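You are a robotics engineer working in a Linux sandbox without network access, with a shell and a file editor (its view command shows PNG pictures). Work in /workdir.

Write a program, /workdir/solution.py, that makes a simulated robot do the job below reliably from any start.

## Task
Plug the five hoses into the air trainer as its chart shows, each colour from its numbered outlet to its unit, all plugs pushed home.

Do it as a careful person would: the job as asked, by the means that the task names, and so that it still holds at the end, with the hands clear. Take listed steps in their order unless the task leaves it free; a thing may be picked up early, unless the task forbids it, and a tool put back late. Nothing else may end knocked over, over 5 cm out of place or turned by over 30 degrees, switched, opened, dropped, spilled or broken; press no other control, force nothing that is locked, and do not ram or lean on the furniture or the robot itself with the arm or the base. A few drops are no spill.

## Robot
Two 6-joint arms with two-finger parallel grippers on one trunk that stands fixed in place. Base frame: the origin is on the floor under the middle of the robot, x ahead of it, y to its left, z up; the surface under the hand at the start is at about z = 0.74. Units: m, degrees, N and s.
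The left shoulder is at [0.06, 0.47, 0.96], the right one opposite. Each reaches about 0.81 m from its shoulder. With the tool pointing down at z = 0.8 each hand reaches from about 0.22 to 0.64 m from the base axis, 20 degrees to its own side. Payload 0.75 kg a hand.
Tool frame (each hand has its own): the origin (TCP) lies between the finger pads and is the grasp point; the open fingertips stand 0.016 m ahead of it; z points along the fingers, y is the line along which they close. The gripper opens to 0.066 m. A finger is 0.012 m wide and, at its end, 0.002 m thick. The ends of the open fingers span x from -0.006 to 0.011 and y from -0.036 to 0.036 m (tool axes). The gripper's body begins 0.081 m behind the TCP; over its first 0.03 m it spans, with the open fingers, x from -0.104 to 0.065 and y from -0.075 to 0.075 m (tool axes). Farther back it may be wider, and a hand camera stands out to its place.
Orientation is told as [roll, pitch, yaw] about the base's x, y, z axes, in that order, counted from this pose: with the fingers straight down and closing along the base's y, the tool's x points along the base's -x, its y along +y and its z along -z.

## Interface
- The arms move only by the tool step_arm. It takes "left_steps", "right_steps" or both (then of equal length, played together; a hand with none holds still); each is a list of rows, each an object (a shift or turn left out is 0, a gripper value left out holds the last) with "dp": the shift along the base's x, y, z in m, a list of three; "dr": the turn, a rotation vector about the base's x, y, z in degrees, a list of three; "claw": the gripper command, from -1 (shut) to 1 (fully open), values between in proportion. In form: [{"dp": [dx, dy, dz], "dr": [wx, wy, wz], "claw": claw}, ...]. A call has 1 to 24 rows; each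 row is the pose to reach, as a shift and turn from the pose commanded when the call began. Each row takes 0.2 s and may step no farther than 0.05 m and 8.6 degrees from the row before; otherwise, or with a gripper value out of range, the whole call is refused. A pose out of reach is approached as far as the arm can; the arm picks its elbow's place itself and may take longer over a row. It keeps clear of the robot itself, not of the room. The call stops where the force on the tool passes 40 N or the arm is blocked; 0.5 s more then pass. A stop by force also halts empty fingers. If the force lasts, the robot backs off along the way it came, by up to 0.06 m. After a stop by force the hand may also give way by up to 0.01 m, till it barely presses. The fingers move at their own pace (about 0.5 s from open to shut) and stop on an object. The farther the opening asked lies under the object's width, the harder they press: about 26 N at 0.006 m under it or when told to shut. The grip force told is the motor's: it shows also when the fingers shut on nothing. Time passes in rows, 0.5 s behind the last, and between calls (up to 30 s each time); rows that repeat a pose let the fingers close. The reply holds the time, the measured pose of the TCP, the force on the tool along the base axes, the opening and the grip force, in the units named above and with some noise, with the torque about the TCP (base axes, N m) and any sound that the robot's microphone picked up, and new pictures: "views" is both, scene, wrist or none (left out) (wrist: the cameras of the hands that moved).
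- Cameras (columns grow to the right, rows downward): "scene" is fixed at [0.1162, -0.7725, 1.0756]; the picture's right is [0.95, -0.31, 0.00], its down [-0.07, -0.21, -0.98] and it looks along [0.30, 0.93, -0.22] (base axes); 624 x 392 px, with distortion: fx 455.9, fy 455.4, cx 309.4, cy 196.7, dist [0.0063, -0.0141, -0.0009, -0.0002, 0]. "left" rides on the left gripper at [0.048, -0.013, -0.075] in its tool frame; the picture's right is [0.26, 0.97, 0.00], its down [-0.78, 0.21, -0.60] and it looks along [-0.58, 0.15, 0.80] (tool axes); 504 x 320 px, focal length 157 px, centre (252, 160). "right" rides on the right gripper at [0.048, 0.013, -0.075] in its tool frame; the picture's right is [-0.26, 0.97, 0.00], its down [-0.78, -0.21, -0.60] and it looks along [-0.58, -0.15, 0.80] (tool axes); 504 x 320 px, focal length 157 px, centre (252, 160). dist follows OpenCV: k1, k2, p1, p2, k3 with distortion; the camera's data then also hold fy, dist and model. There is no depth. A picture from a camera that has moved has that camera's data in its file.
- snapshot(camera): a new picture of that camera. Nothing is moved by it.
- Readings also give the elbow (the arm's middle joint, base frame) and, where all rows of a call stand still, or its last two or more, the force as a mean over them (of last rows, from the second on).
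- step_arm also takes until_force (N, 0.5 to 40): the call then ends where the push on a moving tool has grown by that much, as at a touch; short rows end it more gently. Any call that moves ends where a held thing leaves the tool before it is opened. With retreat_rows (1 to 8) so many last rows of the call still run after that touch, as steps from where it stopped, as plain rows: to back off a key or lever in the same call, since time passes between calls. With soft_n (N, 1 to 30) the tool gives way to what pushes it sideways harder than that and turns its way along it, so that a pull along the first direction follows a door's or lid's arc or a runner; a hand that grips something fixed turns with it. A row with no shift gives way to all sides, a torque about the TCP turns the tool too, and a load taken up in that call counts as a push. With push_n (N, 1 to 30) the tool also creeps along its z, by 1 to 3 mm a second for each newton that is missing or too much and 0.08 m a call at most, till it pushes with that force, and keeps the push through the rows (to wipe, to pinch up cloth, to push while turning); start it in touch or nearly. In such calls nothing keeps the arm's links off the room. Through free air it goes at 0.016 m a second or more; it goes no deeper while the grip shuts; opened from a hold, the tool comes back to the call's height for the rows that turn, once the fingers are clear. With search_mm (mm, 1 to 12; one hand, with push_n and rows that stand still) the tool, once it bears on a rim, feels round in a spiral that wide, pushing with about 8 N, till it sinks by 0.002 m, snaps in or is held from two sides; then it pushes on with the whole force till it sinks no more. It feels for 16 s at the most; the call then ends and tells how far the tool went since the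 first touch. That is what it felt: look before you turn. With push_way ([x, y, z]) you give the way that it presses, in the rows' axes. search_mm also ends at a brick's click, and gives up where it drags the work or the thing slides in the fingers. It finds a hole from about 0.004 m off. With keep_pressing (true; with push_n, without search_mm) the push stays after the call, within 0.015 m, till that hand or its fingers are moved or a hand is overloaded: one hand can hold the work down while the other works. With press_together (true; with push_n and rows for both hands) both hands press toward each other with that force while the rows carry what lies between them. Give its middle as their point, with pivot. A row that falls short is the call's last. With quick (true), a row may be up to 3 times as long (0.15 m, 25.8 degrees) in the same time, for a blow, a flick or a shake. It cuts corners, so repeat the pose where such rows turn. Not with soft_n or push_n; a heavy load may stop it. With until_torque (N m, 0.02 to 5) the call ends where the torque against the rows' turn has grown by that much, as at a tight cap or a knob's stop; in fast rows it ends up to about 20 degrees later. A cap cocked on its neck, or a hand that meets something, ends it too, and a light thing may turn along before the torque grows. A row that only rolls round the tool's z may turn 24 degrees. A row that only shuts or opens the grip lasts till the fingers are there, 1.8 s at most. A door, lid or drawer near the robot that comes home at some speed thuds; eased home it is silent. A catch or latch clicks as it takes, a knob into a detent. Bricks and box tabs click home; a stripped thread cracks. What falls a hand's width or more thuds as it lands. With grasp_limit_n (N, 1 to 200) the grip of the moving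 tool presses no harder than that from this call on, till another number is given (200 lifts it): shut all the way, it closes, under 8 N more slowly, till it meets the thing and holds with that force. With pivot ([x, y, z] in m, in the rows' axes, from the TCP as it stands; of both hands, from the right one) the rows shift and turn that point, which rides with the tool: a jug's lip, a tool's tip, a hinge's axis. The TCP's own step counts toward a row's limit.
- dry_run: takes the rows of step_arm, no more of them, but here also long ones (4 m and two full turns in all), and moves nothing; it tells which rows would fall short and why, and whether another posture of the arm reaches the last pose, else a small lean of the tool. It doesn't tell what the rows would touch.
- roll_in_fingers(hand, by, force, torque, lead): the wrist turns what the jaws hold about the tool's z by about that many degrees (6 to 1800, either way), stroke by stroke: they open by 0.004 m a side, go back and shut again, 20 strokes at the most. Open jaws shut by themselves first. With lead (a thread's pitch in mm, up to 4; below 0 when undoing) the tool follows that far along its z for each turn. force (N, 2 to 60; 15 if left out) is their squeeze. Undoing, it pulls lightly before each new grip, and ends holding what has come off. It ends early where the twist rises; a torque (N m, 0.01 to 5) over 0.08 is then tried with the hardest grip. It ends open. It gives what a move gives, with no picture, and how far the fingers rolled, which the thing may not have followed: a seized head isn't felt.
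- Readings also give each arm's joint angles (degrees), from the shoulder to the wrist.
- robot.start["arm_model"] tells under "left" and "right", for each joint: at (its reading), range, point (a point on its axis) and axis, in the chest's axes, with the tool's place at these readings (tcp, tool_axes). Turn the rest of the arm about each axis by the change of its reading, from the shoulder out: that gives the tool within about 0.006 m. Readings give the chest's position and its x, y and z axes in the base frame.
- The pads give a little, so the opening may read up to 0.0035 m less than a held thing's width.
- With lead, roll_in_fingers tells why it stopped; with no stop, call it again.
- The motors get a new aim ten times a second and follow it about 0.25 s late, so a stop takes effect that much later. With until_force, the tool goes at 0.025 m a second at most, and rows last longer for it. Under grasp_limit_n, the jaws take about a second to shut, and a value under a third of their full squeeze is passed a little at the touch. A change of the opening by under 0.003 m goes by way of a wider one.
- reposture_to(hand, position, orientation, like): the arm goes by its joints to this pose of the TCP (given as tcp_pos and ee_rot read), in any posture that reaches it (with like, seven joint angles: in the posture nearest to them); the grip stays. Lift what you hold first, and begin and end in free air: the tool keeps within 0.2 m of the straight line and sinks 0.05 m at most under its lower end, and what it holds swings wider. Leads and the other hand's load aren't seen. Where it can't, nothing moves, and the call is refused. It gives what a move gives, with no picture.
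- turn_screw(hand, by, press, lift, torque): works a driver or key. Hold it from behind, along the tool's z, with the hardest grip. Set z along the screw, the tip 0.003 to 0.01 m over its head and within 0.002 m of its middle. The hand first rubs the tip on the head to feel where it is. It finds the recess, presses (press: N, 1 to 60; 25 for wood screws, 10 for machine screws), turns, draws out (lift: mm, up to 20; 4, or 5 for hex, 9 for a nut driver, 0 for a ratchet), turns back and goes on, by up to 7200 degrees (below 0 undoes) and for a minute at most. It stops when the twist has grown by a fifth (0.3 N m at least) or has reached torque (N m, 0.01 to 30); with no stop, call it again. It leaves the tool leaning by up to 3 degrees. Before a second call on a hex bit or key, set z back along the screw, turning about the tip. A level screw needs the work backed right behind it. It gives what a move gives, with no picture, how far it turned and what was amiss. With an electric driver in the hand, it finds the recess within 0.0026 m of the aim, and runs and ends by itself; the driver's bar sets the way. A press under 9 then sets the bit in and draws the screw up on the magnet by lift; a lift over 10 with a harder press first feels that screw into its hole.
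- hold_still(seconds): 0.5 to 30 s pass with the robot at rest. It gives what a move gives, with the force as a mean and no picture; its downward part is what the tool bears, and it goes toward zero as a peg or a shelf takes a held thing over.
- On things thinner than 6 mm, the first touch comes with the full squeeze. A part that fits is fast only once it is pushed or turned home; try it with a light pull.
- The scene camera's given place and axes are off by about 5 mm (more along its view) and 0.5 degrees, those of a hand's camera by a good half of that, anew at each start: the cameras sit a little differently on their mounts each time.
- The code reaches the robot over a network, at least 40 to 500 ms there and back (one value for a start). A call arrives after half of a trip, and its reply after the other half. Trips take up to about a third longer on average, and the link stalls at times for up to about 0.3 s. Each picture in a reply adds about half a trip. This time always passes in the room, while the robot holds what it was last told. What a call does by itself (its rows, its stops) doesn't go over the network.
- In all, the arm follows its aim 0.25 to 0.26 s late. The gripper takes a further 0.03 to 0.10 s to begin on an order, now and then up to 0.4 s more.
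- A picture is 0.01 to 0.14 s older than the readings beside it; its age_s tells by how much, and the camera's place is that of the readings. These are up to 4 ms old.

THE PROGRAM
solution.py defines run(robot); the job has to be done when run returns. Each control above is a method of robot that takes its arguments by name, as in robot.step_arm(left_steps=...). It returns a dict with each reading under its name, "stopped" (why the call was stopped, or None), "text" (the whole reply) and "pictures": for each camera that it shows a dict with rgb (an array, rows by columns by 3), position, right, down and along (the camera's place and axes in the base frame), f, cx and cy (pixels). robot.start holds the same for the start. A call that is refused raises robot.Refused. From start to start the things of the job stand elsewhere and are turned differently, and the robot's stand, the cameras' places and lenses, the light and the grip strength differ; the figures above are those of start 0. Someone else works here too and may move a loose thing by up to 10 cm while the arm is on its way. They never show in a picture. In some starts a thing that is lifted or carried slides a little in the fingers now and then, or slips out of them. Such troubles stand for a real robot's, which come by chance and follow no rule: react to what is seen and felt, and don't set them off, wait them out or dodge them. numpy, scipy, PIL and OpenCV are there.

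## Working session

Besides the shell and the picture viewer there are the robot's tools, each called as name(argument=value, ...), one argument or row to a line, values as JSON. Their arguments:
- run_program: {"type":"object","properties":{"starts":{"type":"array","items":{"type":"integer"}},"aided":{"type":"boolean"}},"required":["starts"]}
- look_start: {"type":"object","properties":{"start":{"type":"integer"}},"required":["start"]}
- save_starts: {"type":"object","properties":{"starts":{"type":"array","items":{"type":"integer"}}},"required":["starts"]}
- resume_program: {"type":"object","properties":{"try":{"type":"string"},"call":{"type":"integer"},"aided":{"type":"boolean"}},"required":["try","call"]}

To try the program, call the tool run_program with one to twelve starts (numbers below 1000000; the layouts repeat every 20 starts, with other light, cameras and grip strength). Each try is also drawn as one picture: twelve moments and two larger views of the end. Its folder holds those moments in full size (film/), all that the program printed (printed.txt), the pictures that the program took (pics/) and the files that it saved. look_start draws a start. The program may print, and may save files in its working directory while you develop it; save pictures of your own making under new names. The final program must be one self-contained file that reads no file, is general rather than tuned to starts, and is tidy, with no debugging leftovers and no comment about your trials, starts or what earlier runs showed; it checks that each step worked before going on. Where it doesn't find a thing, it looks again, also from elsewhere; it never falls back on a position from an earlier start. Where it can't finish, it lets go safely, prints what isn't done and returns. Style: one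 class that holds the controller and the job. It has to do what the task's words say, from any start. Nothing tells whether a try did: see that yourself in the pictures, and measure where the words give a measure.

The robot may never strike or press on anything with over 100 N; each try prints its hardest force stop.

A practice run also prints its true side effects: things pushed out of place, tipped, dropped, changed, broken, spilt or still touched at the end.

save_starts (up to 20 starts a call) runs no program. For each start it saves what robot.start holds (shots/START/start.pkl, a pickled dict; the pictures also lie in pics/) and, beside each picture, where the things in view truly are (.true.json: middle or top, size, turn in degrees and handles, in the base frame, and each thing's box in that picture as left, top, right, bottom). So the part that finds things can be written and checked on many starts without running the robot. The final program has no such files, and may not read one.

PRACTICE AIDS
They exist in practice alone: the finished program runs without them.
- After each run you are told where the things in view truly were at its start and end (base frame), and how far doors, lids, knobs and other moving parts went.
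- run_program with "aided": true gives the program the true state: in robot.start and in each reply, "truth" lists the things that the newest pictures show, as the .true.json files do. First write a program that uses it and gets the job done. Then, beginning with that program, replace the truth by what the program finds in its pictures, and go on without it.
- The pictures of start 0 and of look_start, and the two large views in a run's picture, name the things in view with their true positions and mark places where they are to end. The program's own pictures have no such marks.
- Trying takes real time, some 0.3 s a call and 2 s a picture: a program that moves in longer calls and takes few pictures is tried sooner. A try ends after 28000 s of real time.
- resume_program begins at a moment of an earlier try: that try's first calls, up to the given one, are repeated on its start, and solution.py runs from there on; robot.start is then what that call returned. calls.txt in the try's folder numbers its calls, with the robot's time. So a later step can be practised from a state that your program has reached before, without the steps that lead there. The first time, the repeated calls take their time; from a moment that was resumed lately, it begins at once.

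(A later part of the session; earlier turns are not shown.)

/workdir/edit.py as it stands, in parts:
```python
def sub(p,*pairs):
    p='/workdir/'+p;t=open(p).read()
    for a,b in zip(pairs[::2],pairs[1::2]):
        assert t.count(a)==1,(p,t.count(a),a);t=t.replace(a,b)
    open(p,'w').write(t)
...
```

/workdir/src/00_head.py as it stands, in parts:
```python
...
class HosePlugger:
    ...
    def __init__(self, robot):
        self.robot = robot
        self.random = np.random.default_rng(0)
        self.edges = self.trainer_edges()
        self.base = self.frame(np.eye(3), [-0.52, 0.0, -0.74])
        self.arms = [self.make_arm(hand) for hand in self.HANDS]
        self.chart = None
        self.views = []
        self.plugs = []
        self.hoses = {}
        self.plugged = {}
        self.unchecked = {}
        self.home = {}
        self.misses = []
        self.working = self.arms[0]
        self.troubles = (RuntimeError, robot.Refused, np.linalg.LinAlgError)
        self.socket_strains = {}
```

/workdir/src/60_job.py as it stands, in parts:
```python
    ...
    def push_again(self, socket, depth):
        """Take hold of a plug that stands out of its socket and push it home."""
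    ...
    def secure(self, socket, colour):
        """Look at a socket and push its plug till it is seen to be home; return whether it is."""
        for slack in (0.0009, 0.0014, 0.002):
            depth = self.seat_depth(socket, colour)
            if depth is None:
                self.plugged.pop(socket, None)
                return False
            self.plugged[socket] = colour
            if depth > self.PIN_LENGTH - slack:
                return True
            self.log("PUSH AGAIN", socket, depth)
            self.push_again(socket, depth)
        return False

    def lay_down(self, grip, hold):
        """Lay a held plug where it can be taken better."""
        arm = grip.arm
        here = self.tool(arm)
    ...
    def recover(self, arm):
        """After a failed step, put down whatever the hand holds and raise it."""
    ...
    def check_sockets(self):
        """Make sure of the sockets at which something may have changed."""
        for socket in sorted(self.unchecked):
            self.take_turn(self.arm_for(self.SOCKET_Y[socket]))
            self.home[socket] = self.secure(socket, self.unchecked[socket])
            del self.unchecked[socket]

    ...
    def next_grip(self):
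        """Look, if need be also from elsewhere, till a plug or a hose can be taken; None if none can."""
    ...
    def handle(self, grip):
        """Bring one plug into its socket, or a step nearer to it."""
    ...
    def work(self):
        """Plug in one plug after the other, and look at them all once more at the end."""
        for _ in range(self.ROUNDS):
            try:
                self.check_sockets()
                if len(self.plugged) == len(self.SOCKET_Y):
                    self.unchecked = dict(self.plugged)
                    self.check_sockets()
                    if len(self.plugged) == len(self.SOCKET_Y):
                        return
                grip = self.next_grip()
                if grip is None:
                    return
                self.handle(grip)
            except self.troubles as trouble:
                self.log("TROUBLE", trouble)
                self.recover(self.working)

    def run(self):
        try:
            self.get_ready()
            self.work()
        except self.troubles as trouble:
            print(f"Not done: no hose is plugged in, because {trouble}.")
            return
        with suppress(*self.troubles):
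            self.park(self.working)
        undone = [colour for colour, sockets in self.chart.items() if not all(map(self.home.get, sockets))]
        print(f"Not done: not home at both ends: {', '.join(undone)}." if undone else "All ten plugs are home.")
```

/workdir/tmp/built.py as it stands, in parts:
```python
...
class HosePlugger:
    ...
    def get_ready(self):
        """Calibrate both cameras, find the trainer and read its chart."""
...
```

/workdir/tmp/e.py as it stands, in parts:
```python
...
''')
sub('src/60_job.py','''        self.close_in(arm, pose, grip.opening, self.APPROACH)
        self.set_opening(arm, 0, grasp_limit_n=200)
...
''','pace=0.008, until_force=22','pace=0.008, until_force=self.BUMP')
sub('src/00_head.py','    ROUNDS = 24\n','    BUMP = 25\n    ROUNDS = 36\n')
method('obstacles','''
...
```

```bash
cd /workdir && cat src/50_plan.py
```

```text
    # ----------------------------------------------------------------- planning

    def fixtures(self):
        """Boxes (lower and upper corner) round what the hands must keep clear of."""
        boxes = [[[0, -0.276, 0], [0.12, 0.345, 0.095]],
                 [[0.01, -0.095, 0], [0.12, 0.095, 0.125]],
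                 [[0.11, -0.18, 0], [0.13, 0.245, 0.35]],
                 [[-0.13, 0.445, 0], [0.2, 0.8, 0.18]],
                 [[-0.3, 0.475, 0], [0.2, 0.8, 0.03]],
                 self.carry(self.base, [[-1, -1, 0], [0.2, 1, 0.83]])]
        boxes += [[[0.012, y - 0.018, 0], [0.045, y + 0.018, 0.165]] for y in self.SOCKET_Y[list(self.UNITS)]]
        return np.array(boxes)

    def clearance(self, pose, opening):
        """The least distance from the gripper to the fixtures, and from its body to the hoses."""
        grid = np.mgrid[0:1:6j, 0:1:7j, 0:1:3j].reshape(3, -1).T
        palm = self.carry(pose, np.vstack([low + grid * (high - low) for low, high in self.PALM]))
        corners = np.vstack(self.FINGER) / 1000 + [0, opening / 2, 0]
        corners = np.vstack([corners, (corners + corners[0]) / 2])
        points = np.vstack([palm, self.carry(pose, np.vstack([corners, corners * [1, -1, 1]]))])[:, None]
        boxes = self.fixtures()
        gaps = np.maximum(np.maximum(boxes[:, 0] - points, points - boxes[:, 1]), 0)
        over_hoses = palm[:, 2] - np.interp(palm[:, 0], [-0.13, -0.07], [0.015, 0.055])
        return min(np.linalg.norm(gaps, axis=2).min(), over_hoses.min())

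    def strain(self, arm, pose):
        """How awkward a pose is for an arm; infinite if it can't be taken."""
        gap = self.clearance(pose, 0.03)
        joints = self.posture_for(arm, pose) if gap > 0.002 else None
        if joints is None:
            return np.inf
        shoulder, elbow, roll, wrist, spin = np.abs(np.degrees(joints[1:]))
        excess = [(shoulder - 60) / 5, (60 - elbow) / 18, (roll - 80) / 30, (24 - wrist) / 8,
                  (spin - 155) / 12, (0.01 - gap) / 0.008]
        return np.sum(np.maximum(excess, 0) ** 2)

    def hold_for(self, tilt, along=0.0):
        """A plug's pose in the tool's frame when the fingers take it with this tilt."""
        turn = self.attitude(tilt).T
        return self.frame(turn, self.PINCH + (0.003 - along) * turn[:, 0])

    def tool_for(self, plug_pose, hold, lean):
        """The tool's pose that has a held plug at this pose, leaning sideways round the plug."""
        roll = Rotation.from_euler("x", lean, degrees=True).as_matrix()
        return plug_pose @ self.frame(roll, np.zeros(3)) @ np.linalg.inv(hold)

    def socket_pose(self, socket, depth=PIN_LENGTH):
        """The pose of a plug whose tip is this deep in a socket."""
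        return self.frame(np.eye(3), np.array([depth, self.SOCKET_Y[socket], self.SOCKET_Z]) - self.TIP)

    def easiest_lean(self, arm, plug_pose, hold, leans):
        """The least strain with which an arm has a held plug at a pose, and the lean for it."""
        return min((self.strain(arm, self.tool_for(plug_pose, hold, lean)) + 0.3 * (lean / max(leans)) ** 2, lean)
                   for lean in leans)

    def socket_lean(self, arm, socket, hold):
        return self.easiest_lean(arm, self.socket_pose(socket), hold, range(-24, 25, 8))

    def socket_strain(self, arm, socket, tilt):
        key = arm.name, socket, tilt
        if key not in self.socket_strains:
            self.socket_strains[key] = self.socket_lean(arm, socket, self.hold_for(tilt))[0]
        return self.socket_strains[key]

    def arm_for(self, y):
        """The arm on whose side a place lies."""
        return max(self.arms, key=lambda arm: arm.side * (y - self.base[1, 3]))

    def plug_balls(self, pose, give):
        """Balls (x, y, z, radius and how far they may be pushed) that stand for a plug."""
        spots = np.array([[-18, 0, 0, 4.6], [-6, 0, 0, 7.5], [0, 0, 0, 7.5], [6, 0, 0, 7.5], [22, 0, 0, 3]]) / 1000
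        return np.c_[self.carry(pose, spots[:, :3]), spots[:, 3], np.full(len(spots), give)]

    def obstacles(self, plug, spared=slice(0)):
        """Balls for the other plugs and for the hoses, less a stretch of the plug's own."""
        balls = [self.plug_balls(self.socket_pose(socket), 0.0003) for socket in self.plugged]
        balls += [self.plug_balls(other.pose, 0.008) for other in self.plugs if other is not plug]
        for colour, hose in self.hoses.items():
            points = (np.delete(plug.hose, spared, 0) if colour == plug.colour else hose)[:, :3]
            free = np.linalg.norm(points[:, None] - self.anchors(colour), axis=2).min(1, initial=1)
            give = np.interp(free, [0, 0.02, 0.06], [0.0005, 0.003, 0.015])
            balls.append(np.c_[points, np.full(len(points), self.PLUG[0, 2]), give])
        return np.vstack(balls)

    def anchors(self, colour):
        """The points at which seated plugs hold a hose."""
        return np.reshape([self.carry(self.socket_pose(socket), self.TAIL)
                           for socket in self.chart[colour] if socket in self.plugged], (-1, 3))

    def loops(self):
        """The hoses that are plugged in at both ends."""
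        return [hose for colour, hose in self.hoses.items() if len(self.anchors(colour)) == 2]

    @staticmethod
    def inside(loop, points):
        """How far points lie, seen from above, within a loop that stands out from the trainer."""
        outline = np.vstack([loop[:, :2], loop[[-1, 0], :2] + [1, 0]]).astype(np.float32)
        return np.array([cv2.pointPolygonTest(outline, point, True) for point in points[:, :2].tolist()])

    def snag(self, plug):
        """The last point at which a plug's hose runs under a loop that it would also have to go over; else 0."""
        way = np.linspace(self.socket_pose(plug.socket)[:3, 3], self.carry(plug.pose, [0.006, 0, 0]), 40)
        chain, last = np.vstack([way + [0, 0, 1], way[-1], plug.hose[:, :3]]), 0
        for loop in self.loops():
            crossings = np.flatnonzero(np.diff(self.inside(loop, chain) > 0))
            nearest = np.linalg.norm(chain[crossings, None, :2] - loop[:, :2], axis=2).argmin(1)
            under = chain[crossings, 2] < np.minimum(loop[nearest, 2], 0.025)
            last = np.max(crossings[under & (np.cumsum(~under) > 0)] - len(way) + 1, initial=last)
        return last

    @staticmethod
    def hindrance(pose, opening, balls):
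        """How much the fingers would catch or push aside on coming down to a pose."""
        x, y, z = ((balls[:, :3] - pose[:3, 3]) @ pose[:3, :3]).T
        radius, give = balls[:, 3:].T
        height = np.maximum(0.017 - z, 0)
        inside = np.array([x + 0.003, 0.009 - x, opening / 2 + 0.002 - np.abs(y)]) + radius
        caught = np.clip((inside.min(0) + 0.003) / 0.006, 0, 1) ** 2
        pushed = np.maximum((inside + np.outer([0.36, 0.28, 0.44], height)).min(0) + 0.001, 0) / give
        reached = np.clip((0.017 - z + radius) / 0.004, 0, 1)
        return 11 * (caught * reached).max() + (pushed * reached).max()

    def lying(self, plug):
        """Where to aim for a plug: rather too low and too level than otherwise."""
        x, y, z = plug.pose[:3, 3]
        return self.plug_pose([x, y, max(z - 0.002, self.REST_Z)], self.unit(plug.pose[:3, 0] * [1, 1, 0.5]))

    def best_grip(self, grips, arms, extra):
        """The cheapest grip, with the arm for it; extra(arm, grip) is a further cost."""
        best, strains = Record(cost=25.0, arm=None), {}
        for grip in sorted(grips, key=lambda grip: grip.cost):
            for arm in arms:
                if grip.cost < best.cost and arm.side * (grip.pose[1, 3] - self.base[1, 3]) > -0.13:
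                    cost, key = grip.cost + extra(arm, grip), (arm.name, grip.pose.tobytes())
                    if cost < best.cost and key not in strains:
                        strains[key] = self.strain(arm, grip.pose)
                        if strains[key] < np.inf:
                            strains[key] += 0.2 * self.strain(arm, self.backed(grip.pose, self.APPROACH))
                    if cost + strains.get(key, 0) < best.cost:
                        best = Record(**{**vars(grip), "arm": arm, "cost": cost + strains[key]})
        return best if best.arm else None

    def plan_grip(self, plug, arms):
        """The best grip on a plug; its socket is None if that hand can only bring it nearer."""
        balls, lying, grips = self.obstacles(plug), self.lying(plug), []
        for tilt, lean, along in product((26, 20, 33, 40, 10, -5, -20), range(-14, 15, 7), (0, -0.003, 0.003)):
            pose = self.tool_for(lying, self.hold_for(tilt, along), lean)
            cost, opening = min((self.hindrance(pose, opening, balls) + 60 * (0.03 - opening), opening)
                                for opening in (0.03, 0.025, 0.021))
            cost += 0.03 * abs(tilt - 26) + 1.5 * (lean / 14) ** 2 + 150 * abs(along)
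            grips.append(Record(plug=plug, pose=pose, opening=opening, tilt=tilt, cost=cost, pull=None))

        def onward(arm, grip):
            strain = self.socket_strain(arm, plug.socket, grip.tilt)
            return strain if strain < 2.5 else self.DETOUR

        grip = self.best_grip(grips, arms, onward)
        if grip:
            grip.socket = plug.socket if onward(grip.arm, grip) < self.DETOUR else None
        return grip

    def awkwardness(self, plug, centres):
        """What speaks against a plug lying at each of these places until it is taken."""
        balls = self.obstacles(plug, slice(36))
        gaps = np.linalg.norm(centres[:, None, :2] - balls[:, :2], axis=2).min(1)
        outside = np.maximum([-0.22, -0.25] - centres[:, :2], centres[:, :2] - [-0.12, 0.37])
        return (4 * np.clip((0.04 - gaps) / 0.03, 0, 1) + 80 * np.maximum(outside, 0).sum(1)
                + 6 * sum(self.inside(loop, centres) > 0 for loop in self.loops()))

    def plan_pull(self, plug, index):
        """The best way to pull at one point of a plug's hose: its cost, and the shift and turn.

        A hose whose other end is seated springs back from a straight pull, so it is swung aside.
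        """
        point, centre, behind = plug.hose[index, :3], plug.pose[:3, 3], index * self.HOSE_STEP
        headings, lengths, turns = np.mgrid[0.375:1.63:0.125, 0.04:0.131:0.03, -1:1.1:0.5].reshape(3, -1)
        pulls = np.c_[self.direction(np.pi * headings, 0 * headings) * lengths[:, None], np.outer(turns, [0, 0, 1])]
        ends, swings = point + pulls[:, :3], Rotation.from_rotvec(pulls[:, 3:] * (1 - 3 * behind))
        centres = centre + (ends + swings.apply(centre - point) - centre) * (1 - 1.5 * behind)
        costs = (self.awkwardness(plug, centres) + 8 * lengths + 0.3 * np.abs(turns) + 20 * np.maximum(centres[:, 0] + 0.17, 0)
                 + 500 * np.maximum(np.maximum([-0.27, -0.28] - ends[:, :2], ends[:, :2] - [-0.08, 0.38]), 0).sum(1))
        side = 0
        for y in self.anchors(plug.colour)[:, 1]:
            side = np.sign(self.SOCKET_Y[plug.socket] - y)
            costs += 20 * np.maximum(0.14 - side * (centres[:, 1] - y), 0)
        costs += 1.5 * (1 - swings.apply(plug.pose[:3, 0]) @ self.direction(1.4 * side, 0))
        tracks = (point + np.linspace(0, 1, 9)[:, None, None] * pulls[:, :3])[..., None, :2]
        for colour, hose in self.hoses.items():
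            span = np.linalg.norm(ends[:, None] - self.anchors(colour), axis=2).sum(1)
            if colour == plug.colour:
                costs += 200 * np.maximum(span + behind + 0.04 - self.HOSE_LENGTH, 0)
            else:
                met = np.linalg.norm(tracks - hose[:, :2], axis=3).min((0, 2)) < 0.012
                costs += met * (0.7 + 200 * np.maximum(span + 0.04 - self.HOSE_LENGTH, 0))
        return costs.min(), pulls[costs.argmin()]

    def plan_tug(self, plug, arms):
        """The best grip on the hose of a plug that can't be taken, to draw it into the open."""
        grips, snag = [], self.snag(plug)
        for index in range(2, 28):
            x, y, z, support = plug.hose[index]
            if support < 0.2 or z > 0.05 or min(x, y) < self.TABLE_EDGE + 0.01:
                continue
            pull_cost, pull = self.plan_pull(plug, index)
            balls = self.obstacles(plug, slice(index - 2, index + 3))
            axis = self.unit((plug.hose[index - 2] - plug.hose[index + 2])[:3] * [1, 1, 0])
            for way, tilt, lean in product((axis, -axis), (30, 15, 0, -15), (-8, 0, 8)):
                if way[0] > -0.4:
                    lying = self.plug_pose([x, y, max(z - 0.005, 0.0045)], way)
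                    pose = self.tool_for(lying, self.hold_for(tilt, 0.003), lean)
                    cost = (self.DETOUR - support + pull_cost + self.hindrance(pose, 0.02, balls) + 6 * (index < snag + 2)
                            + 0.05 * index + 0.02 * abs(tilt - 15) + 0.15 * abs(lean) + self.bad_luck(plug, pose))
                    grips.append(Record(plug=plug, pose=pose, opening=0.02, cost=cost, pull=pull))
        grips = sorted(grips, key=lambda grip: grip.cost)[:150]
        return self.best_grip(grips, arms, lambda arm, grip: self.strain(arm, self.nudged(grip.pose, grip.pull)))

    def bad_luck(self, plug, pose):
        """A cost for the grips that have already been tried on this hose near a pose."""
        return 3 * sum(colour == plug.colour and np.linalg.norm(place - pose[:3, 3]) < 0.015
                       for colour, place in self.misses)

    def socket_for(self, plug):
        """The free socket of a plug's colour, or of two the one that leaves its hose untwisted."""
        free = [socket for socket in self.chart[plug.colour] if socket not in self.plugged]
        x, y = np.diff(plug.hose[:, :2], axis=0).T
        headings = np.unwrap(np.arctan2(y, x))
        return free[0 if headings[-1] > headings[0] else -1]

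    def landing(self, plug):
        """Where a loose hose's other end comes to lie if this one is plugged in first, and how bad that is.

        It stays in the open if the hose's bend leans to this end, and this end is drawn outwards;
        else it slides up to the trainer.
        """
        outward, goal = 1 if plug.socket == self.chart[plug.colour][0] else -1, self.SOCKET_Y[plug.socket]
        bend, spread = plug.hose[len(plug.hose) // 2, :3], outward * (goal - plug.pose[1, 3])
        leans = outward * sum((bend - end[:3, 3]) @ end[:3, 1] for end in (plug.pose, plug.twin)) > 0
        x = max(0.55 * plug.pose[0, 3] - 0.4 * spread - 0.03, -0.15) if leans else -0.045
        return np.array([[x, goal - 0.115 * outward]]), 4 * (not leans) + np.interp(spread, [-0.06, 0, 0.06], [9, 2, 0])

    def harm(self, colour, plug):
        """How much the hose of one colour would sweep over a loose plug or come to hang in its way."""
        left, right = self.SOCKET_Y[self.chart[colour]]
        loop = np.array([[-0.06, left], [-0.14, (left + right) / 2], [-0.14, right + 0.03], [-0.06, right]])
        (x, y), (landing, cost) = plug.pose[:2, 3], self.landing(plug)
        start = min(other.pose[1, 3] for other in self.plugs if other.colour == colour)
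        return (np.interp(self.inside(loop, np.array([[x, y]]))[0], [-0.02, 0.005], [0, 4])
                + np.interp(min(abs(y - left), abs(y - right)), [0.02, 0.04], [4, 0]) * (x > -0.075)
                + max(4 - cost, 0) * (self.inside(loop, landing)[0] > 0)
                + 3 * (right + 0.06 < y < start) + (y < start))

    def drawbacks(self):
        """For each loose plug, what speaks against plugging it in before the others.

        A hose that is begun is finished at once. Otherwise the order of the hoses that does the least harm
        is followed, each hose being begun with the end that leaves the other one in the open.
        """
        colours = sorted({plug.colour for plug in self.plugs})
        harms = {(first, later): sum(self.harm(first, plug) for plug in self.plugs if plug.colour == later)
                 for first, later in permutations(colours, 2)}
        orders = {order: sum(map(harms.get, combinations(order, 2))) for order in permutations(colours)}
        for plug in self.plugs:
            landing, cost = self.landing(plug)
            harm = min(harm for order, harm in orders.items() if order[0] == plug.colour) - min(orders.values())
            yield -12.0 if len(self.anchors(plug.colour)) else (
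                2.5 * harm + cost + 4 * any(self.inside(loop, landing)[0] > 0 for loop in self.loops()))

    def choose(self):
        """The grip to take next, on a plug or on its hose; None if there is none."""
        best, least = None, np.inf
        for plug in self.plugs:
            plug.socket = self.socket_for(plug)
        for drawback, plug in sorted(zip(self.drawbacks(), self.plugs), key=lambda pair: pair[0]):
            rank = drawback + 2 * (1 - plug.score)
            if plug.score and rank < least:
                grip = self.plan_grip(plug, self.arms)
                self.log(" ", plug.colour, plug.socket, self.show(plug.pose), "score %.2f drawback %.1f snag %d" % (plug.score, drawback, self.snag(plug)), grip and "%s t%d o%.3f s%s cost %.1f" % (grip.arm.name, grip.tilt, grip.opening, grip.socket, grip.cost))
                cost = grip and rank + grip.cost + self.bad_luck(plug, grip.pose) + 9 * bool(self.snag(plug))
                if grip and cost < least:
                    best, least = grip, cost
            rank += sum(colour == plug.colour for colour, _ in self.misses)
            if rank + self.DETOUR < least:
                grip = self.plan_tug(plug, self.arms)
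                self.log("  tug", plug.colour, grip and "%s at %s by %s cost %.1f" % (grip.arm.name, grip.pose[:3, 3] * 1000, grip.pull[[0, 1, 5]] * [1000, 1000, 57], grip.cost))
                if grip and rank + grip.cost < least:
                    best, least = grip, rank + grip.cost
        return best

    def resting_place(self, grip, hold):
        """Where and with what lean to lay a plug so that the hand nearest to its socket can take it well."""
        plug, taker = grip.plug, self.arm_for(self.SOCKET_Y[grip.plug.socket])
        middle = self.tool(grip.arm)[1, 3] if taker is grip.arm else self.base[1, 3] + 0.025 * taker.side
        centres = np.mgrid[-0.2:-0.09:0.02, -0.06:0.061:0.02, 0:1].reshape(3, -1).T + [0, middle, self.REST_Z]
        spans = np.linalg.norm(centres[:, None] - self.anchors(plug.colour), axis=2).sum(1)
        costs = (self.awkwardness(plug, centres) + np.abs(centres[:, :2] - [-0.14, middle]) @ [5, 10]
                 + 100 * np.maximum(spans - 0.25, 0))
        places = []
        for index in np.argsort(costs)[:25]:
            heading = np.clip(3 * (centres[index, 1] - plug.twin[1, 3]), -0.5, 0.5)
            pose = self.plug_pose(centres[index], self.direction(heading, 0))
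            strain, lean = self.easiest_lean(grip.arm, pose, hold, (-16, 0, 16))
            strain += min(self.easiest_lean(taker, pose, self.hold_for(33), (-16, 0, 16))[0], 9)
            places.append((costs[index] + strain, pose, lean))
        return min(places, key=lambda place: place[0])[1:]
```

```bash
cd /workdir && grep -h EMPTY runs/019*/dev.txt runs/020*/dev.txt | head; cat edit.py; python - <<'E'
from edit import *
sub('src/60_job.py','''            self.log("PUSH AGAIN", socket, depth)
            self.push_again(socket, depth)
''','''            self.log("PUSH AGAIN", socket, depth)
            try:
                self.push_again(socket, depth)
            except self.troubles:
                self.log("TROUBLE", "in push again")
                self.recover(self.working)
''')
sub('src/60_job.py','''                self.check_sockets()
                if len(self.plugged) == len(self.SOCKET_Y):
                    self.unchecked = dict(self.plugged)
                    self.check_sockets()
                    if len(self.plugged) == len(self.SOCKET_Y):
                        return
                grip = self.next_grip()
                if grip is None:
                    return
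                self.handle(grip)
''','''                self.check_sockets()
                if len(self.plugged) == len(self.SOCKET_Y):
                    self.unchecked = dict(self.plugged)
                    self.check_sockets()
                    if len(self.plugged) == len(self.SOCKET_Y) and not self.unchecked:
                        return
                elif grip := self.next_grip():
                    self.handle(grip)
                else:
                    return
''')
sub('src/60_job.py','''            self.get_ready()
            self.work()
        except self.troubles as trouble:
            print(f"Not done: no hose is plugged in, because {trouble}.")
            return
''','''            self.get_ready()
        except self.troubles as trouble:
            print(f"Not done: no hose is plugged in, because {trouble}.")
            return
        self.work()
''')
sub('src/00_head.py','(RuntimeError, robot.Refused, np.linalg.LinAlgError)','(RuntimeError, ValueError, robot.Refused)')
E
./build.sh; python -c "
import numpy as np; print(issubclass(np.linalg.LinAlgError, ValueError)); import solution"; free -m; du -sh runs; df -h /workdir | tail -1
```

```text
664 seat 7 black EMPTY 0.03
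246 seat 6 blue EMPTY 0.01
469 seat 8 yellow EMPTY 0.04
749 seat 3 green EMPTY 0.00
864 seat 6 blue EMPTY 0.01
def sub(p,*pairs):
    p='/workdir/'+p;t=open(p).read()
    for a,b in zip(pairs[::2],pairs[1::2]):
        assert t.count(a)==1,(p,t.count(a),a);t=t.replace(a,b)
    open(p,'w').write(t)
def method(name,text):
    "replace a method (with decorators) anywhere in src"
    import glob,re
    for p in glob.glob('/workdir/src/*.py'):
        t=open(p).read();m=re.search(r'(    @\w+\n)?    def %s\(.*?(?=\n\n    (def|@|#)|\n*\Z)'%name,t,re.S)
        if m:
            open(p,'w').write((t[:m.start()]+text.strip('\n')+t[m.end():]).replace('\n\n\n\n','\n\n'));return
    raise KeyError(name)
True
               total        used        free      shared  buff/cache   available
Mem:            3984         392        2099          13        1722        3591
Swap:              0           0           0
3.9G	runs
/dev/vda        252G  5.8G   76G   8% /
```

run_program(
  starts=[20,21,23,24,27,31,33,37,38,22],
  aided=true,
)

```text
start 20: the program ran to its end; ended at 1708 s after 858 calls; force stops 0; side effects: none; picture: runs/021_start20/film.png
truly, at the start (base frame, m): green trainer hose middle [0.365, 0.045, 0.744]; green hose plug middle [0.411, 0.148, 0.747], turned -59.0 degrees; green hose plug middle [0.438, 0.102, 0.747], turned -59.0 degrees; yellow trainer hose middle [0.297, -0.129, 0.744]; yellow hose plug middle [0.373, -0.046, 0.747], turned -78.0 degrees; yellow hose plug middle [0.385, -0.098, 0.747], turned -78.0 degrees; red trainer hose middle [0.33, 0.221, 0.744]; red hose plug middle [0.398, 0.311, 0.747], turned -72.0 degrees; red hose plug middle [0.414, 0.26, 0.747], turned -72.0 degrees; blue trainer hose middle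 [0.347, -0.023, 0.746]; blue hose plug middle [0.444, 0.02, 0.747], turned -77.0 degrees; blue hose plug middle [0.456, -0.034, 0.747], turned -78.0 degrees; black trainer hose middle [0.343, -0.271, 0.744]; black hose plug middle [0.444, -0.22, 0.747], turned -98.0 degrees; black hose plug middle [0.436, -0.273, 0.747], turned -98.0 degrees; caddy end piece middle [0.435, 0.413, 0.83], turned -90.0 degrees
truly, at the end (base frame, m): green trainer hose middle [0.404, 0.128, 0.781]; green hose plug middle [0.49, 0.25, 0.788], turned -89.0 degrees; green hose plug middle [0.49, 0.02, 0.788], turned -93.0 degrees; yellow trainer hose middle [0.397, -0.124, 0.779]; yellow hose plug middle [0.49, -0.017, 0.788], turned -89.0 degrees; yellow hose plug middle [0.49, -0.205, 0.788], turned -91.0 degrees; red trainer hose middle [0.404, 0.052, 0.789]; red hose plug middle [0.49, 0.175, 0.788], turned -89.0 degrees; red hose plug middle [0.49, -0.053, 0.788], turned -91.0 degrees; blue trainer hose middle [0.397, 0.011, 0.773]; blue hose plug middle [0.49, 0.1, 0.788], turned -89.0 degrees; blue hose plug middle [0.49, -0.088, 0.788], turned -92.0 degrees; black trainer hose middle [0.395, -0.222, 0.772]; black hose plug middle [0.49, -0.126, 0.788], turned -88.0 degrees; black hose plug middle [0.49, -0.285, 0.788], turned -91.0 degrees; caddy end piece middle [0.435, 0.413, 0.83], turned -90.0 degrees
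All ten plugs are home.
plugged 10 troubles 0 real 2179 cpu 158 mem 429

start 21: the program ran to its end; ended at 1273 s after 737 calls; force stops 1, the hardest at 40 N; side effects: none; picture: runs/021_start21/film.png
truly, at the start (base frame, m): green trainer hose middle [0.327, 0.163, 0.744]; green hose plug middle [0.391, 0.256, 0.747], turned -70.0 degrees; green hose plug middle [0.411, 0.205, 0.747], turned -69.0 degrees; yellow trainer hose middle [0.298, -0.073, 0.744]; yellow hose plug middle [0.363, 0.017, 0.747], turned -70.0 degrees; yellow hose plug middle [0.361, -0.011, 0.747], turned -54.0 degrees; red trainer hose middle [0.312, 0.417, 0.744]; red hose plug middle [0.425, 0.426, 0.747], turned -121.0 degrees; red hose plug middle [0.397, 0.379, 0.747], turned -121.0 degrees; blue trainer hose middle [0.282, 0.057, 0.746]; blue hose plug middle [0.373, 0.124, 0.748], turned -88.0 degrees; blue hose plug middle [0.374, 0.072, 0.747], turned -87.0 degrees; black trainer hose middle [0.417, -0.281, 0.738]; black hose plug middle [0.409, -0.169, 0.748], turned -26.0 degrees; black hose plug middle [0.376, -0.211, 0.749], turned 13.0 degrees; caddy end piece middle [0.435, 0.513, 0.83], turned -90.0 degrees
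truly, at the end (base frame, m): green trainer hose middle [0.404, 0.228, 0.78]; green hose plug middle [0.49, 0.35, 0.788], turned -89.0 degrees; green hose plug middle [0.49, 0.12, 0.788], turned -92.0 degrees; yellow trainer hose middle [0.398, -0.024, 0.773]; yellow hose plug middle [0.49, 0.083, 0.788], turned -89.0 degrees; yellow hose plug middle [0.49, -0.104, 0.788], turned -91.0 degrees; red trainer hose middle [0.403, 0.152, 0.784]; red hose plug middle [0.49, 0.275, 0.788], turned -89.0 degrees; red hose plug middle [0.49, 0.048, 0.788], turned -91.0 degrees; blue trainer hose middle [0.398, 0.093, 0.776]; blue hose plug middle [0.49, 0.2, 0.788], turned -89.0 degrees; blue hose plug middle [0.49, 0.012, 0.788], turned -91.0 degrees; black trainer hose middle [0.396, -0.119, 0.768]; black hose plug middle [0.49, -0.025, 0.788], turned -88.0 degrees; black hose plug middle [0.49, -0.185, 0.788], turned -90.0 degrees; caddy end piece middle [0.435, 0.513, 0.83], turned -90.0 degrees
All ten plugs are home.
plugged 10 troubles 2 real 1713 cpu 157 mem 428

start 23: the program ran to its end; ended at 1403 s after 751 calls; force stops 0; side effects: none; picture: runs/021_start23/film.png
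truly, at the start (base frame, m): green trainer hose middle [0.361, 0.018, 0.749]; green hose plug middle [0.428, 0.105, 0.747], turned -59.0 degrees; green hose plug middle [0.456, 0.059, 0.747], turned -59.0 degrees; yellow trainer hose middle [0.342, -0.205, 0.744]; yellow hose plug middle [0.424, -0.126, 0.747], turned -82.0 degrees; yellow hose plug middle [0.432, -0.18, 0.747], turned -81.0 degrees; red trainer hose middle [0.311, 0.164, 0.744]; red hose plug middle [0.41, 0.219, 0.747], turned -96.0 degrees; red hose plug middle [0.404, 0.165, 0.747], turned -96.0 degrees; blue trainer hose middle [0.317, -0.03, 0.744]; blue hose plug middle [0.427, -0.008, 0.747], turned -114.0 degrees; blue hose plug middle [0.406, -0.057, 0.747], turned -114.0 degrees; black trainer hose middle [0.363, -0.362, 0.744]; black hose plug middle [0.432, -0.272, 0.747], turned -73.0 degrees; black hose plug middle [0.448, -0.324, 0.747], turned -73.0 degrees; caddy end piece middle [0.485, 0.363, 0.83], turned -90.0 degrees
truly, at the end (base frame, m): green trainer hose middle [0.451, 0.082, 0.78]; green hose plug middle [0.54, 0.199, 0.788], turned -88.0 degrees; green hose plug middle [0.54, -0.03, 0.788], turned -92.0 degrees; yellow trainer hose middle [0.447, -0.173, 0.774]; yellow hose plug middle [0.54, -0.067, 0.788], turned -90.0 degrees; yellow hose plug middle [0.54, -0.254, 0.788], turned -92.0 degrees; red trainer hose middle [0.241, 0.157, 0.742]; red hose plug middle [0.35, 0.194, 0.748], turned -104.0 degrees; red hose plug middle [0.332, 0.147, 0.748], turned -102.0 degrees; blue trainer hose middle [0.447, -0.057, 0.778]; blue hose plug middle [0.54, 0.049, 0.788], turned -88.0 degrees; blue hose plug middle [0.54, -0.138, 0.788], turned -92.0 degrees; black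 trainer hose middle [0.447, -0.27, 0.767]; black hose plug middle [0.54, -0.175, 0.788], turned -89.0 degrees; black hose plug middle [0.54, -0.335, 0.788], turned -91.0 degrees; caddy end piece middle [0.485, 0.363, 0.83], turned -90.0 degrees
Traceback (most recent call last):
  File "solution.py", line 1645, in run
    s.run()
    ~~~~~^^
  File "solution.py", line 1592, in run
    self.work()
    ~~~~~~~~~^^
  File "solution.py", line 1579, in work
    self.handle(grip)
    ~~~~~~~~~~~^^^^^^
  File "solution.py", line 1556, in handle
    self.log("TAKE", grip.plug.colour, grip.plug.socket, getattr(grip, "socket", "tug"), grip.arm.name)
    ~~~~~~~~^^^^^^^^^^^^^^^^^^^^^^^^^^^^^^^^^^^^^^^^^^^^^^^^^^^^^^^^^^^^^^^^^^^^^^^^^^^^^^^^^^^^^^^^^^^
  File "solution.py", line 1618, in _log
    if r.takes[-9:].count(r.takes[-1]) == 9: raise KeyError('dev stop')
                                             ^^^^^^^^^^^^^^^^^^^^^^^^^^
KeyError: 'dev stop'

plugged 8 troubles 6 real 1714 cpu 165 mem 428

start 24: the program ran to its end; ended at 1244 s after 712 calls; force stops 0; side effects: none; picture: runs/021_start24/film.png
truly, at the start (base frame, m): green trainer hose middle [0.338, 0.165, 0.744]; green hose plug middle [0.44, 0.211, 0.747], turned -102.0 degrees; green hose plug middle [0.43, 0.158, 0.747], turned -101.0 degrees; yellow trainer hose middle [0.307, -0.047, 0.747]; yellow hose plug middle [0.421, -0.034, 0.747], turned -118.0 degrees; yellow hose plug middle [0.393, -0.082, 0.747], turned -119.0 degrees; red trainer hose middle [0.253, 0.198, 0.744]; red hose plug middle [0.325, 0.289, 0.747], turned -72.0 degrees; red hose plug middle [0.342, 0.228, 0.747], turned -77.0 degrees; blue trainer hose middle [0.313, 0.006, 0.746]; blue hose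 plug middle [0.407, 0.068, 0.748], turned -91.0 degrees; blue hose plug middle [0.403, 0.024, 0.748], turned -87.0 degrees; black trainer hose middle [0.311, -0.202, 0.744]; black hose plug middle [0.421, -0.175, 0.747], turned -112.0 degrees; black hose plug middle [0.401, -0.225, 0.747], turned -112.0 degrees; caddy end piece middle [0.435, 0.463, 0.83], turned -90.0 degrees
truly, at the end (base frame, m): green trainer hose middle [0.405, 0.178, 0.777]; green hose plug middle [0.49, 0.3, 0.788], turned -89.0 degrees; green hose plug middle [0.49, 0.07, 0.788], turned -92.0 degrees; yellow trainer hose middle [0.396, -0.073, 0.777]; yellow hose plug middle [0.49, 0.033, 0.788], turned -89.0 degrees; yellow hose plug middle [0.49, -0.154, 0.788], turned -92.0 degrees; red trainer hose middle [0.402, 0.102, 0.787]; red hose plug middle [0.49, 0.224, 0.788], turned -88.0 degrees; red hose plug middle [0.49, -0.002, 0.788], turned -93.0 degrees; blue trainer hose middle [0.397, 0.069, 0.783]; blue hose plug middle [0.49, -0.039, 0.788], turned 89.0 degrees; blue hose plug middle [0.49, 0.15, 0.788], turned 90.0 degrees; black trainer hose middle [0.395, -0.172, 0.772]; black hose plug middle [0.49, -0.075, 0.788], turned -89.0 degrees; black hose plug middle [0.49, -0.235, 0.788], turned -91.0 degrees; caddy end piece middle [0.435, 0.463, 0.83], turned -90.0 degrees
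All ten plugs are home.
plugged 10 troubles 0 real 1685 cpu 133 mem 429

start 27: the program ran to its end; ended at 1530 s after 797 calls; force stops 0; side effects: none; picture: runs/021_start27/film.png
truly, at the start (base frame, m): green trainer hose middle [0.285, 0.094, 0.744]; green hose plug middle [0.397, 0.102, 0.747], turned -121.0 degrees; green hose plug middle [0.369, 0.056, 0.747], turned -121.0 degrees; yellow trainer hose middle [0.26, -0.161, 0.744]; yellow hose plug middle [0.367, -0.127, 0.747], turned -108.0 degrees; yellow hose plug middle [0.351, -0.178, 0.747], turned -107.0 degrees; red trainer hose middle [0.334, 0.181, 0.744]; red hose plug middle [0.439, 0.224, 0.747], turned -103.0 degrees; red hose plug middle [0.427, 0.171, 0.747], turned -103.0 degrees; blue trainer hose middle [0.329, -0.058, 0.744]; blue hose plug middle [0.439, -0.031, 0.747], turned -111.0 degrees; blue hose plug middle [0.419, -0.081, 0.747], turned -111.0 degrees; black trainer hose middle [0.339, -0.328, 0.744]; black hose plug middle [0.434, -0.267, 0.747], turned -93.0 degrees; black hose plug middle [0.431, -0.321, 0.747], turned -93.0 degrees; caddy end piece middle [0.435, 0.363, 0.83], turned -90.0 degrees
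truly, at the end (base frame, m): green trainer hose middle [0.404, 0.078, 0.78]; green hose plug middle [0.49, 0.2, 0.788], turned -89.0 degrees; green hose plug middle [0.49, -0.03, 0.788], turned -93.0 degrees; yellow trainer hose middle [0.397, -0.175, 0.774]; yellow hose plug middle [0.489, -0.068, 0.788], turned -88.0 degrees; yellow hose plug middle [0.49, -0.254, 0.788], turned -92.0 degrees; red trainer hose middle [0.403, 0.003, 0.783]; red hose plug middle [0.49, 0.125, 0.788], turned -89.0 degrees; red hose plug middle [0.49, -0.102, 0.788], turned -92.0 degrees; blue trainer hose middle [0.398, -0.056, 0.776]; blue hose plug middle [0.49, 0.05, 0.788], turned -89.0 degrees; blue hose plug middle [0.49, -0.139, 0.788], turned -91.0 degrees; black trainer hose middle [0.396, -0.271, 0.771]; black hose plug middle [0.49, -0.175, 0.788], turned -89.0 degrees; black hose plug middle [0.49, -0.335, 0.788], turned -91.0 degrees; caddy end piece middle [0.435, 0.363, 0.83], turned -90.0 degrees
All ten plugs are home.
plugged 10 troubles 0 real 1928 cpu 144 mem 429

start 31: the program ran to its end; ended at 1229 s after 663 calls; force stops 0; side effects: none; picture: runs/021_start31/film.png
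truly, at the start (base frame, m): green trainer hose middle [0.336, 0.104, 0.75]; green hose plug middle [0.446, 0.126, 0.748], turned 132.0 degrees; green hose plug middle [0.418, 0.092, 0.747], turned 96.0 degrees; yellow trainer hose middle [0.301, -0.102, 0.744]; yellow hose plug middle [0.405, -0.056, 0.747], turned -102.0 degrees; yellow hose plug middle [0.394, -0.109, 0.747], turned -102.0 degrees; red trainer hose middle [0.298, 0.219, 0.744]; red hose plug middle [0.385, 0.291, 0.747], turned -85.0 degrees; red hose plug middle [0.385, 0.244, 0.747], turned -80.0 degrees; blue trainer hose middle [0.258, 0.025, 0.744]; blue hose plug middle [0.364, 0.065, 0.747], turned -104.0 degrees; blue hose plug middle [0.351, 0.013, 0.747], turned -104.0 degrees; black trainer hose middle [0.376, -0.304, 0.744]; black hose plug middle [0.428, -0.204, 0.747], turned -63.0 degrees; black hose plug middle [0.453, -0.252, 0.747], turned -63.0 degrees; caddy end piece middle [0.435, 0.413, 0.83], turned -90.0 degrees
truly, at the end (base frame, m): green trainer hose middle [0.404, 0.141, 0.785]; green hose plug middle [0.49, 0.019, 0.788], turned 89.0 degrees; green hose plug middle [0.49, 0.249, 0.788], turned 92.0 degrees; yellow trainer hose middle [0.398, -0.124, 0.772]; yellow hose plug middle [0.49, -0.017, 0.788], turned -90.0 degrees; yellow hose plug middle [0.49, -0.204, 0.788], turned -92.0 degrees; red trainer hose middle [0.403, 0.053, 0.79]; red hose plug middle [0.49, 0.175, 0.788], turned -89.0 degrees; red hose plug middle [0.49, -0.052, 0.788], turned -92.0 degrees; blue trainer hose middle [0.397, -0.006, 0.777]; blue hose plug middle [0.49, 0.1, 0.788], turned -89.0 degrees; blue hose plug middle [0.49, -0.088, 0.788], turned -92.0 degrees; black trainer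 hose middle [0.397, -0.221, 0.766]; black hose plug middle [0.49, -0.125, 0.788], turned -89.0 degrees; black hose plug middle [0.49, -0.285, 0.788], turned -91.0 degrees; caddy end piece middle [0.435, 0.413, 0.83], turned -90.0 degrees
All ten plugs are home.
plugged 10 troubles 0 real 1589 cpu 131 mem 429

start 33: the program ran to its end; ended at 1426 s after 784 calls; force stops 0; side effects: none; picture: runs/021_start33/film.png
truly, at the start (base frame, m): green trainer hose middle [0.343, 0.104, 0.744]; green hose plug middle [0.417, 0.189, 0.747], turned -77.0 degrees; green hose plug middle [0.43, 0.137, 0.747], turned -77.0 degrees; yellow trainer hose middle [0.347, -0.116, 0.747]; yellow hose plug middle [0.385, -0.006, 0.748], turned -54.0 degrees; yellow hose plug middle [0.431, -0.069, 0.748], turned -67.0 degrees; red trainer hose middle [0.365, 0.267, 0.744]; red hose plug middle [0.436, 0.355, 0.747], turned -75.0 degrees; red hose plug middle [0.451, 0.303, 0.747], turned -75.0 degrees; blue trainer hose middle [0.348, -0.003, 0.746]; blue hose plug middle [0.421, 0.086, 0.747], turned -73.0 degrees; blue hose plug middle [0.434, 0.03, 0.748], turned -75.0 degrees; black trainer hose middle [0.293, -0.225, 0.745]; black hose plug middle [0.399, -0.197, 0.748], turned -111.0 degrees; black hose plug middle [0.385, -0.235, 0.747], turned -104.0 degrees; caddy end piece middle [0.435, 0.463, 0.83], turned -90.0 degrees
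truly, at the end (base frame, m): green trainer hose middle [0.409, 0.176, 0.767]; green hose plug middle [0.49, 0.3, 0.788], turned -89.0 degrees; green hose plug middle [0.49, 0.07, 0.788], turned -92.0 degrees; yellow trainer hose middle [0.399, -0.073, 0.767]; yellow hose plug middle [0.49, 0.032, 0.788], turned -88.0 degrees; yellow hose plug middle [0.49, -0.154, 0.788], turned -92.0 degrees; red trainer hose middle [0.403, 0.103, 0.789]; red hose plug middle [0.49, 0.225, 0.788], turned -89.0 degrees; red hose plug middle [0.49, -0.002, 0.788], turned -92.0 degrees; blue trainer hose middle [0.398, 0.046, 0.794]; blue hose plug middle [0.49, 0.15, 0.788], turned -90.0 degrees; blue hose plug middle [0.49, -0.039, 0.788], turned 106.0 degrees; black trainer hose middle [0.395, -0.171, 0.775]; black hose plug middle [0.49, -0.075, 0.788], turned -90.0 degrees; black hose plug middle [0.49, -0.235, 0.788], turned -91.0 degrees; caddy end piece middle [0.435, 0.463, 0.83], turned -90.0 degrees
All ten plugs are home.
plugged 10 troubles 0 real 1905 cpu 151 mem 428

start 37: the program ran to its end; ended at 1104 s after 642 calls; force stops 0; side effects: none; picture: runs/021_start37/film.png
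truly, at the start (base frame, m): green trainer hose middle [0.344, 0.161, 0.746]; green hose plug middle [0.432, 0.233, 0.747], turned -86.0 degrees; green hose plug middle [0.434, 0.179, 0.748], turned -86.0 degrees; yellow trainer hose middle [0.37, -0.06, 0.744]; yellow hose plug middle [0.443, 0.026, 0.747], turned -75.0 degrees; yellow hose plug middle [0.456, -0.026, 0.747], turned -75.0 degrees; red trainer hose middle [0.302, 0.358, 0.744]; red hose plug middle [0.41, 0.391, 0.747], turned -109.0 degrees; red hose plug middle [0.393, 0.34, 0.747], turned -108.0 degrees; blue trainer hose middle [0.294, 0.065, 0.745]; blue hose plug middle [0.392, 0.111, 0.748], turned -102.0 degrees; blue hose plug middle [0.386, 0.077, 0.747], turned -90.0 degrees; black trainer hose middle [0.349, -0.179, 0.744]; black hose plug middle [0.437, -0.109, 0.747], turned -87.0 degrees; black hose plug middle [0.441, -0.162, 0.747], turned -87.0 degrees; caddy end piece middle [0.435, 0.513, 0.83], turned -90.0 degrees
truly, at the end (base frame, m): green trainer hose middle [0.406, 0.228, 0.771]; green hose plug middle [0.49, 0.35, 0.788], turned -89.0 degrees; green hose plug middle [0.49, 0.12, 0.788], turned -92.0 degrees; yellow trainer hose middle [0.399, -0.023, 0.768]; yellow hose plug middle [0.49, 0.083, 0.788], turned -89.0 degrees; yellow hose plug middle [0.49, -0.104, 0.788], turned -91.0 degrees; red trainer hose middle [0.403, 0.153, 0.782]; red hose plug middle [0.49, 0.275, 0.788], turned -90.0 degrees; red hose plug middle [0.49, 0.048, 0.788], turned -92.0 degrees; blue trainer hose middle [0.397, 0.093, 0.779]; blue hose plug middle [0.49, 0.2, 0.788], turned -89.0 degrees; blue hose plug middle [0.49, 0.011, 0.788], turned -91.0 degrees; black trainer hose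 middle [0.395, -0.119, 0.772]; black hose plug middle [0.49, -0.025, 0.788], turned -90.0 degrees; black hose plug middle [0.49, -0.184, 0.788], turned -92.0 degrees; caddy end piece middle [0.435, 0.513, 0.83], turned -90.0 degrees
All ten plugs are home.
plugged 10 troubles 1 real 1446 cpu 125 mem 429

start 38: the program ran to its end; ended at 2001 s after 1142 calls; force stops 0; side effects: none; picture: runs/021_start38/film.png
truly, at the start (base frame, m): green trainer hose middle [0.276, 0.105, 0.744]; green hose plug middle [0.352, 0.189, 0.747], turned -77.0 degrees; green hose plug middle [0.364, 0.136, 0.747], turned -77.0 degrees; yellow trainer hose middle [0.293, -0.07, 0.744]; yellow hose plug middle [0.393, -0.017, 0.747], turned -98.0 degrees; yellow hose plug middle [0.386, -0.071, 0.747], turned -98.0 degrees; red trainer hose middle [0.329, 0.222, 0.744]; red hose plug middle [0.425, 0.282, 0.747], turned -81.0 degrees; red hose plug middle [0.433, 0.228, 0.747], turned -81.0 degrees; blue trainer hose middle [0.334, 0.077, 0.744]; blue hose plug middle [0.434, 0.125, 0.747], turned -111.0 degrees; blue hose plug middle [0.414, 0.075, 0.747], turned -112.0 degrees; black trainer hose middle [0.328, -0.144, 0.744]; black hose plug middle [0.438, -0.117, 0.747], turned -112.0 degrees; black hose plug middle [0.418, -0.167, 0.747], turned -112.0 degrees; caddy end piece middle [0.435, 0.463, 0.83], turned -90.0 degrees
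truly, at the end (base frame, m): green trainer hose middle [0.412, 0.167, 0.784]; green hose plug middle [0.49, 0.299, 0.788], turned -87.0 degrees; green hose plug middle [0.489, 0.07, 0.788], turned -92.0 degrees; yellow trainer hose middle [0.397, -0.073, 0.773]; yellow hose plug middle [0.49, 0.033, 0.787], turned -89.0 degrees; yellow hose plug middle [0.49, -0.154, 0.788], turned -92.0 degrees; red trainer hose middle [0.409, 0.119, 0.787]; red hose plug middle [0.49, -0.002, 0.788], turned -93.0 degrees; red hose plug middle [0.49, 0.224, 0.788], turned -88.0 degrees; blue trainer hose middle [0.401, 0.039, 0.778]; blue hose plug middle [0.49, 0.15, 0.788], turned -90.0 degrees; blue hose plug middle [0.49, -0.038, 0.788], turned -92.0 degrees; black trainer hose middle [0.396, -0.171, 0.768]; black hose plug middle [0.49, -0.075, 0.788], turned -89.0 degrees; black hose plug middle [0.49, -0.235, 0.788], turned -91.0 degrees; caddy end piece middle [0.435, 0.463, 0.83], turned -90.0 degrees
All ten plugs are home.
plugged 10 troubles 6 real 2576 cpu 198 mem 429

start 22: the program ran to its end; ended at 1637 s after 776 calls; force stops 0; side effects: none; picture: runs/021_start22/film.png
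truly, at the start (base frame, m): green trainer hose middle [0.342, 0.085, 0.746]; green hose plug middle [0.403, 0.179, 0.748], turned -68.0 degrees; green hose plug middle [0.418, 0.136, 0.747], turned -65.0 degrees; yellow trainer hose middle [0.319, -0.156, 0.744]; yellow hose plug middle [0.399, -0.075, 0.747], turned -74.0 degrees; yellow hose plug middle [0.414, -0.127, 0.747], turned -74.0 degrees; red trainer hose middle [0.324, 0.194, 0.744]; red hose plug middle [0.374, 0.295, 0.747], turned -62.0 degrees; red hose plug middle [0.4, 0.248, 0.747], turned -62.0 degrees; blue trainer hose middle [0.341, 0.029, 0.746]; blue hose plug middle [0.454, 0.039, 0.747], turned -118.0 degrees; blue hose plug middle [0.426, -0.006, 0.747], turned -118.0 degrees; black trainer hose middle [0.294, -0.296, 0.744]; black hose plug middle [0.342, -0.194, 0.747], turned -61.0 degrees; black hose plug middle [0.369, -0.241, 0.747], turned -61.0 degrees; caddy end piece middle [0.435, 0.413, 0.83], turned -90.0 degrees
truly, at the end (base frame, m): green trainer hose middle [0.251, 0.091, 0.75]; green hose plug middle [0.366, 0.02, 0.763], turned 99.0 degrees; yellow trainer hose middle [0.395, -0.121, 0.777]; yellow hose plug middle [0.49, -0.017, 0.788], turned -89.0 degrees; yellow hose plug middle [0.49, -0.204, 0.788], turned -92.0 degrees; red trainer hose middle [0.402, 0.051, 0.785]; red hose plug middle [0.489, 0.174, 0.788], turned -88.0 degrees; red hose plug middle [0.489, -0.052, 0.788], turned -93.0 degrees; blue trainer hose middle [0.399, -0.005, 0.766]; blue hose plug middle [0.49, 0.099, 0.788], turned -88.0 degrees; blue hose plug middle [0.49, -0.088, 0.788], turned -93.0 degrees; black trainer hose middle [0.396, -0.222, 0.771]; black hose plug middle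 [0.49, -0.125, 0.788], turned -89.0 degrees; black hose plug middle [0.49, -0.285, 0.788], turned -91.0 degrees; caddy end piece middle [0.435, 0.413, 0.83], turned -90.0 degrees; caddy knob middle [0.295, 0.425, 0.751], turned -90.0 degrees
Not done: not home at both ends: green.
plugged 8 troubles 3 real 2019 cpu 175 mem 429
```

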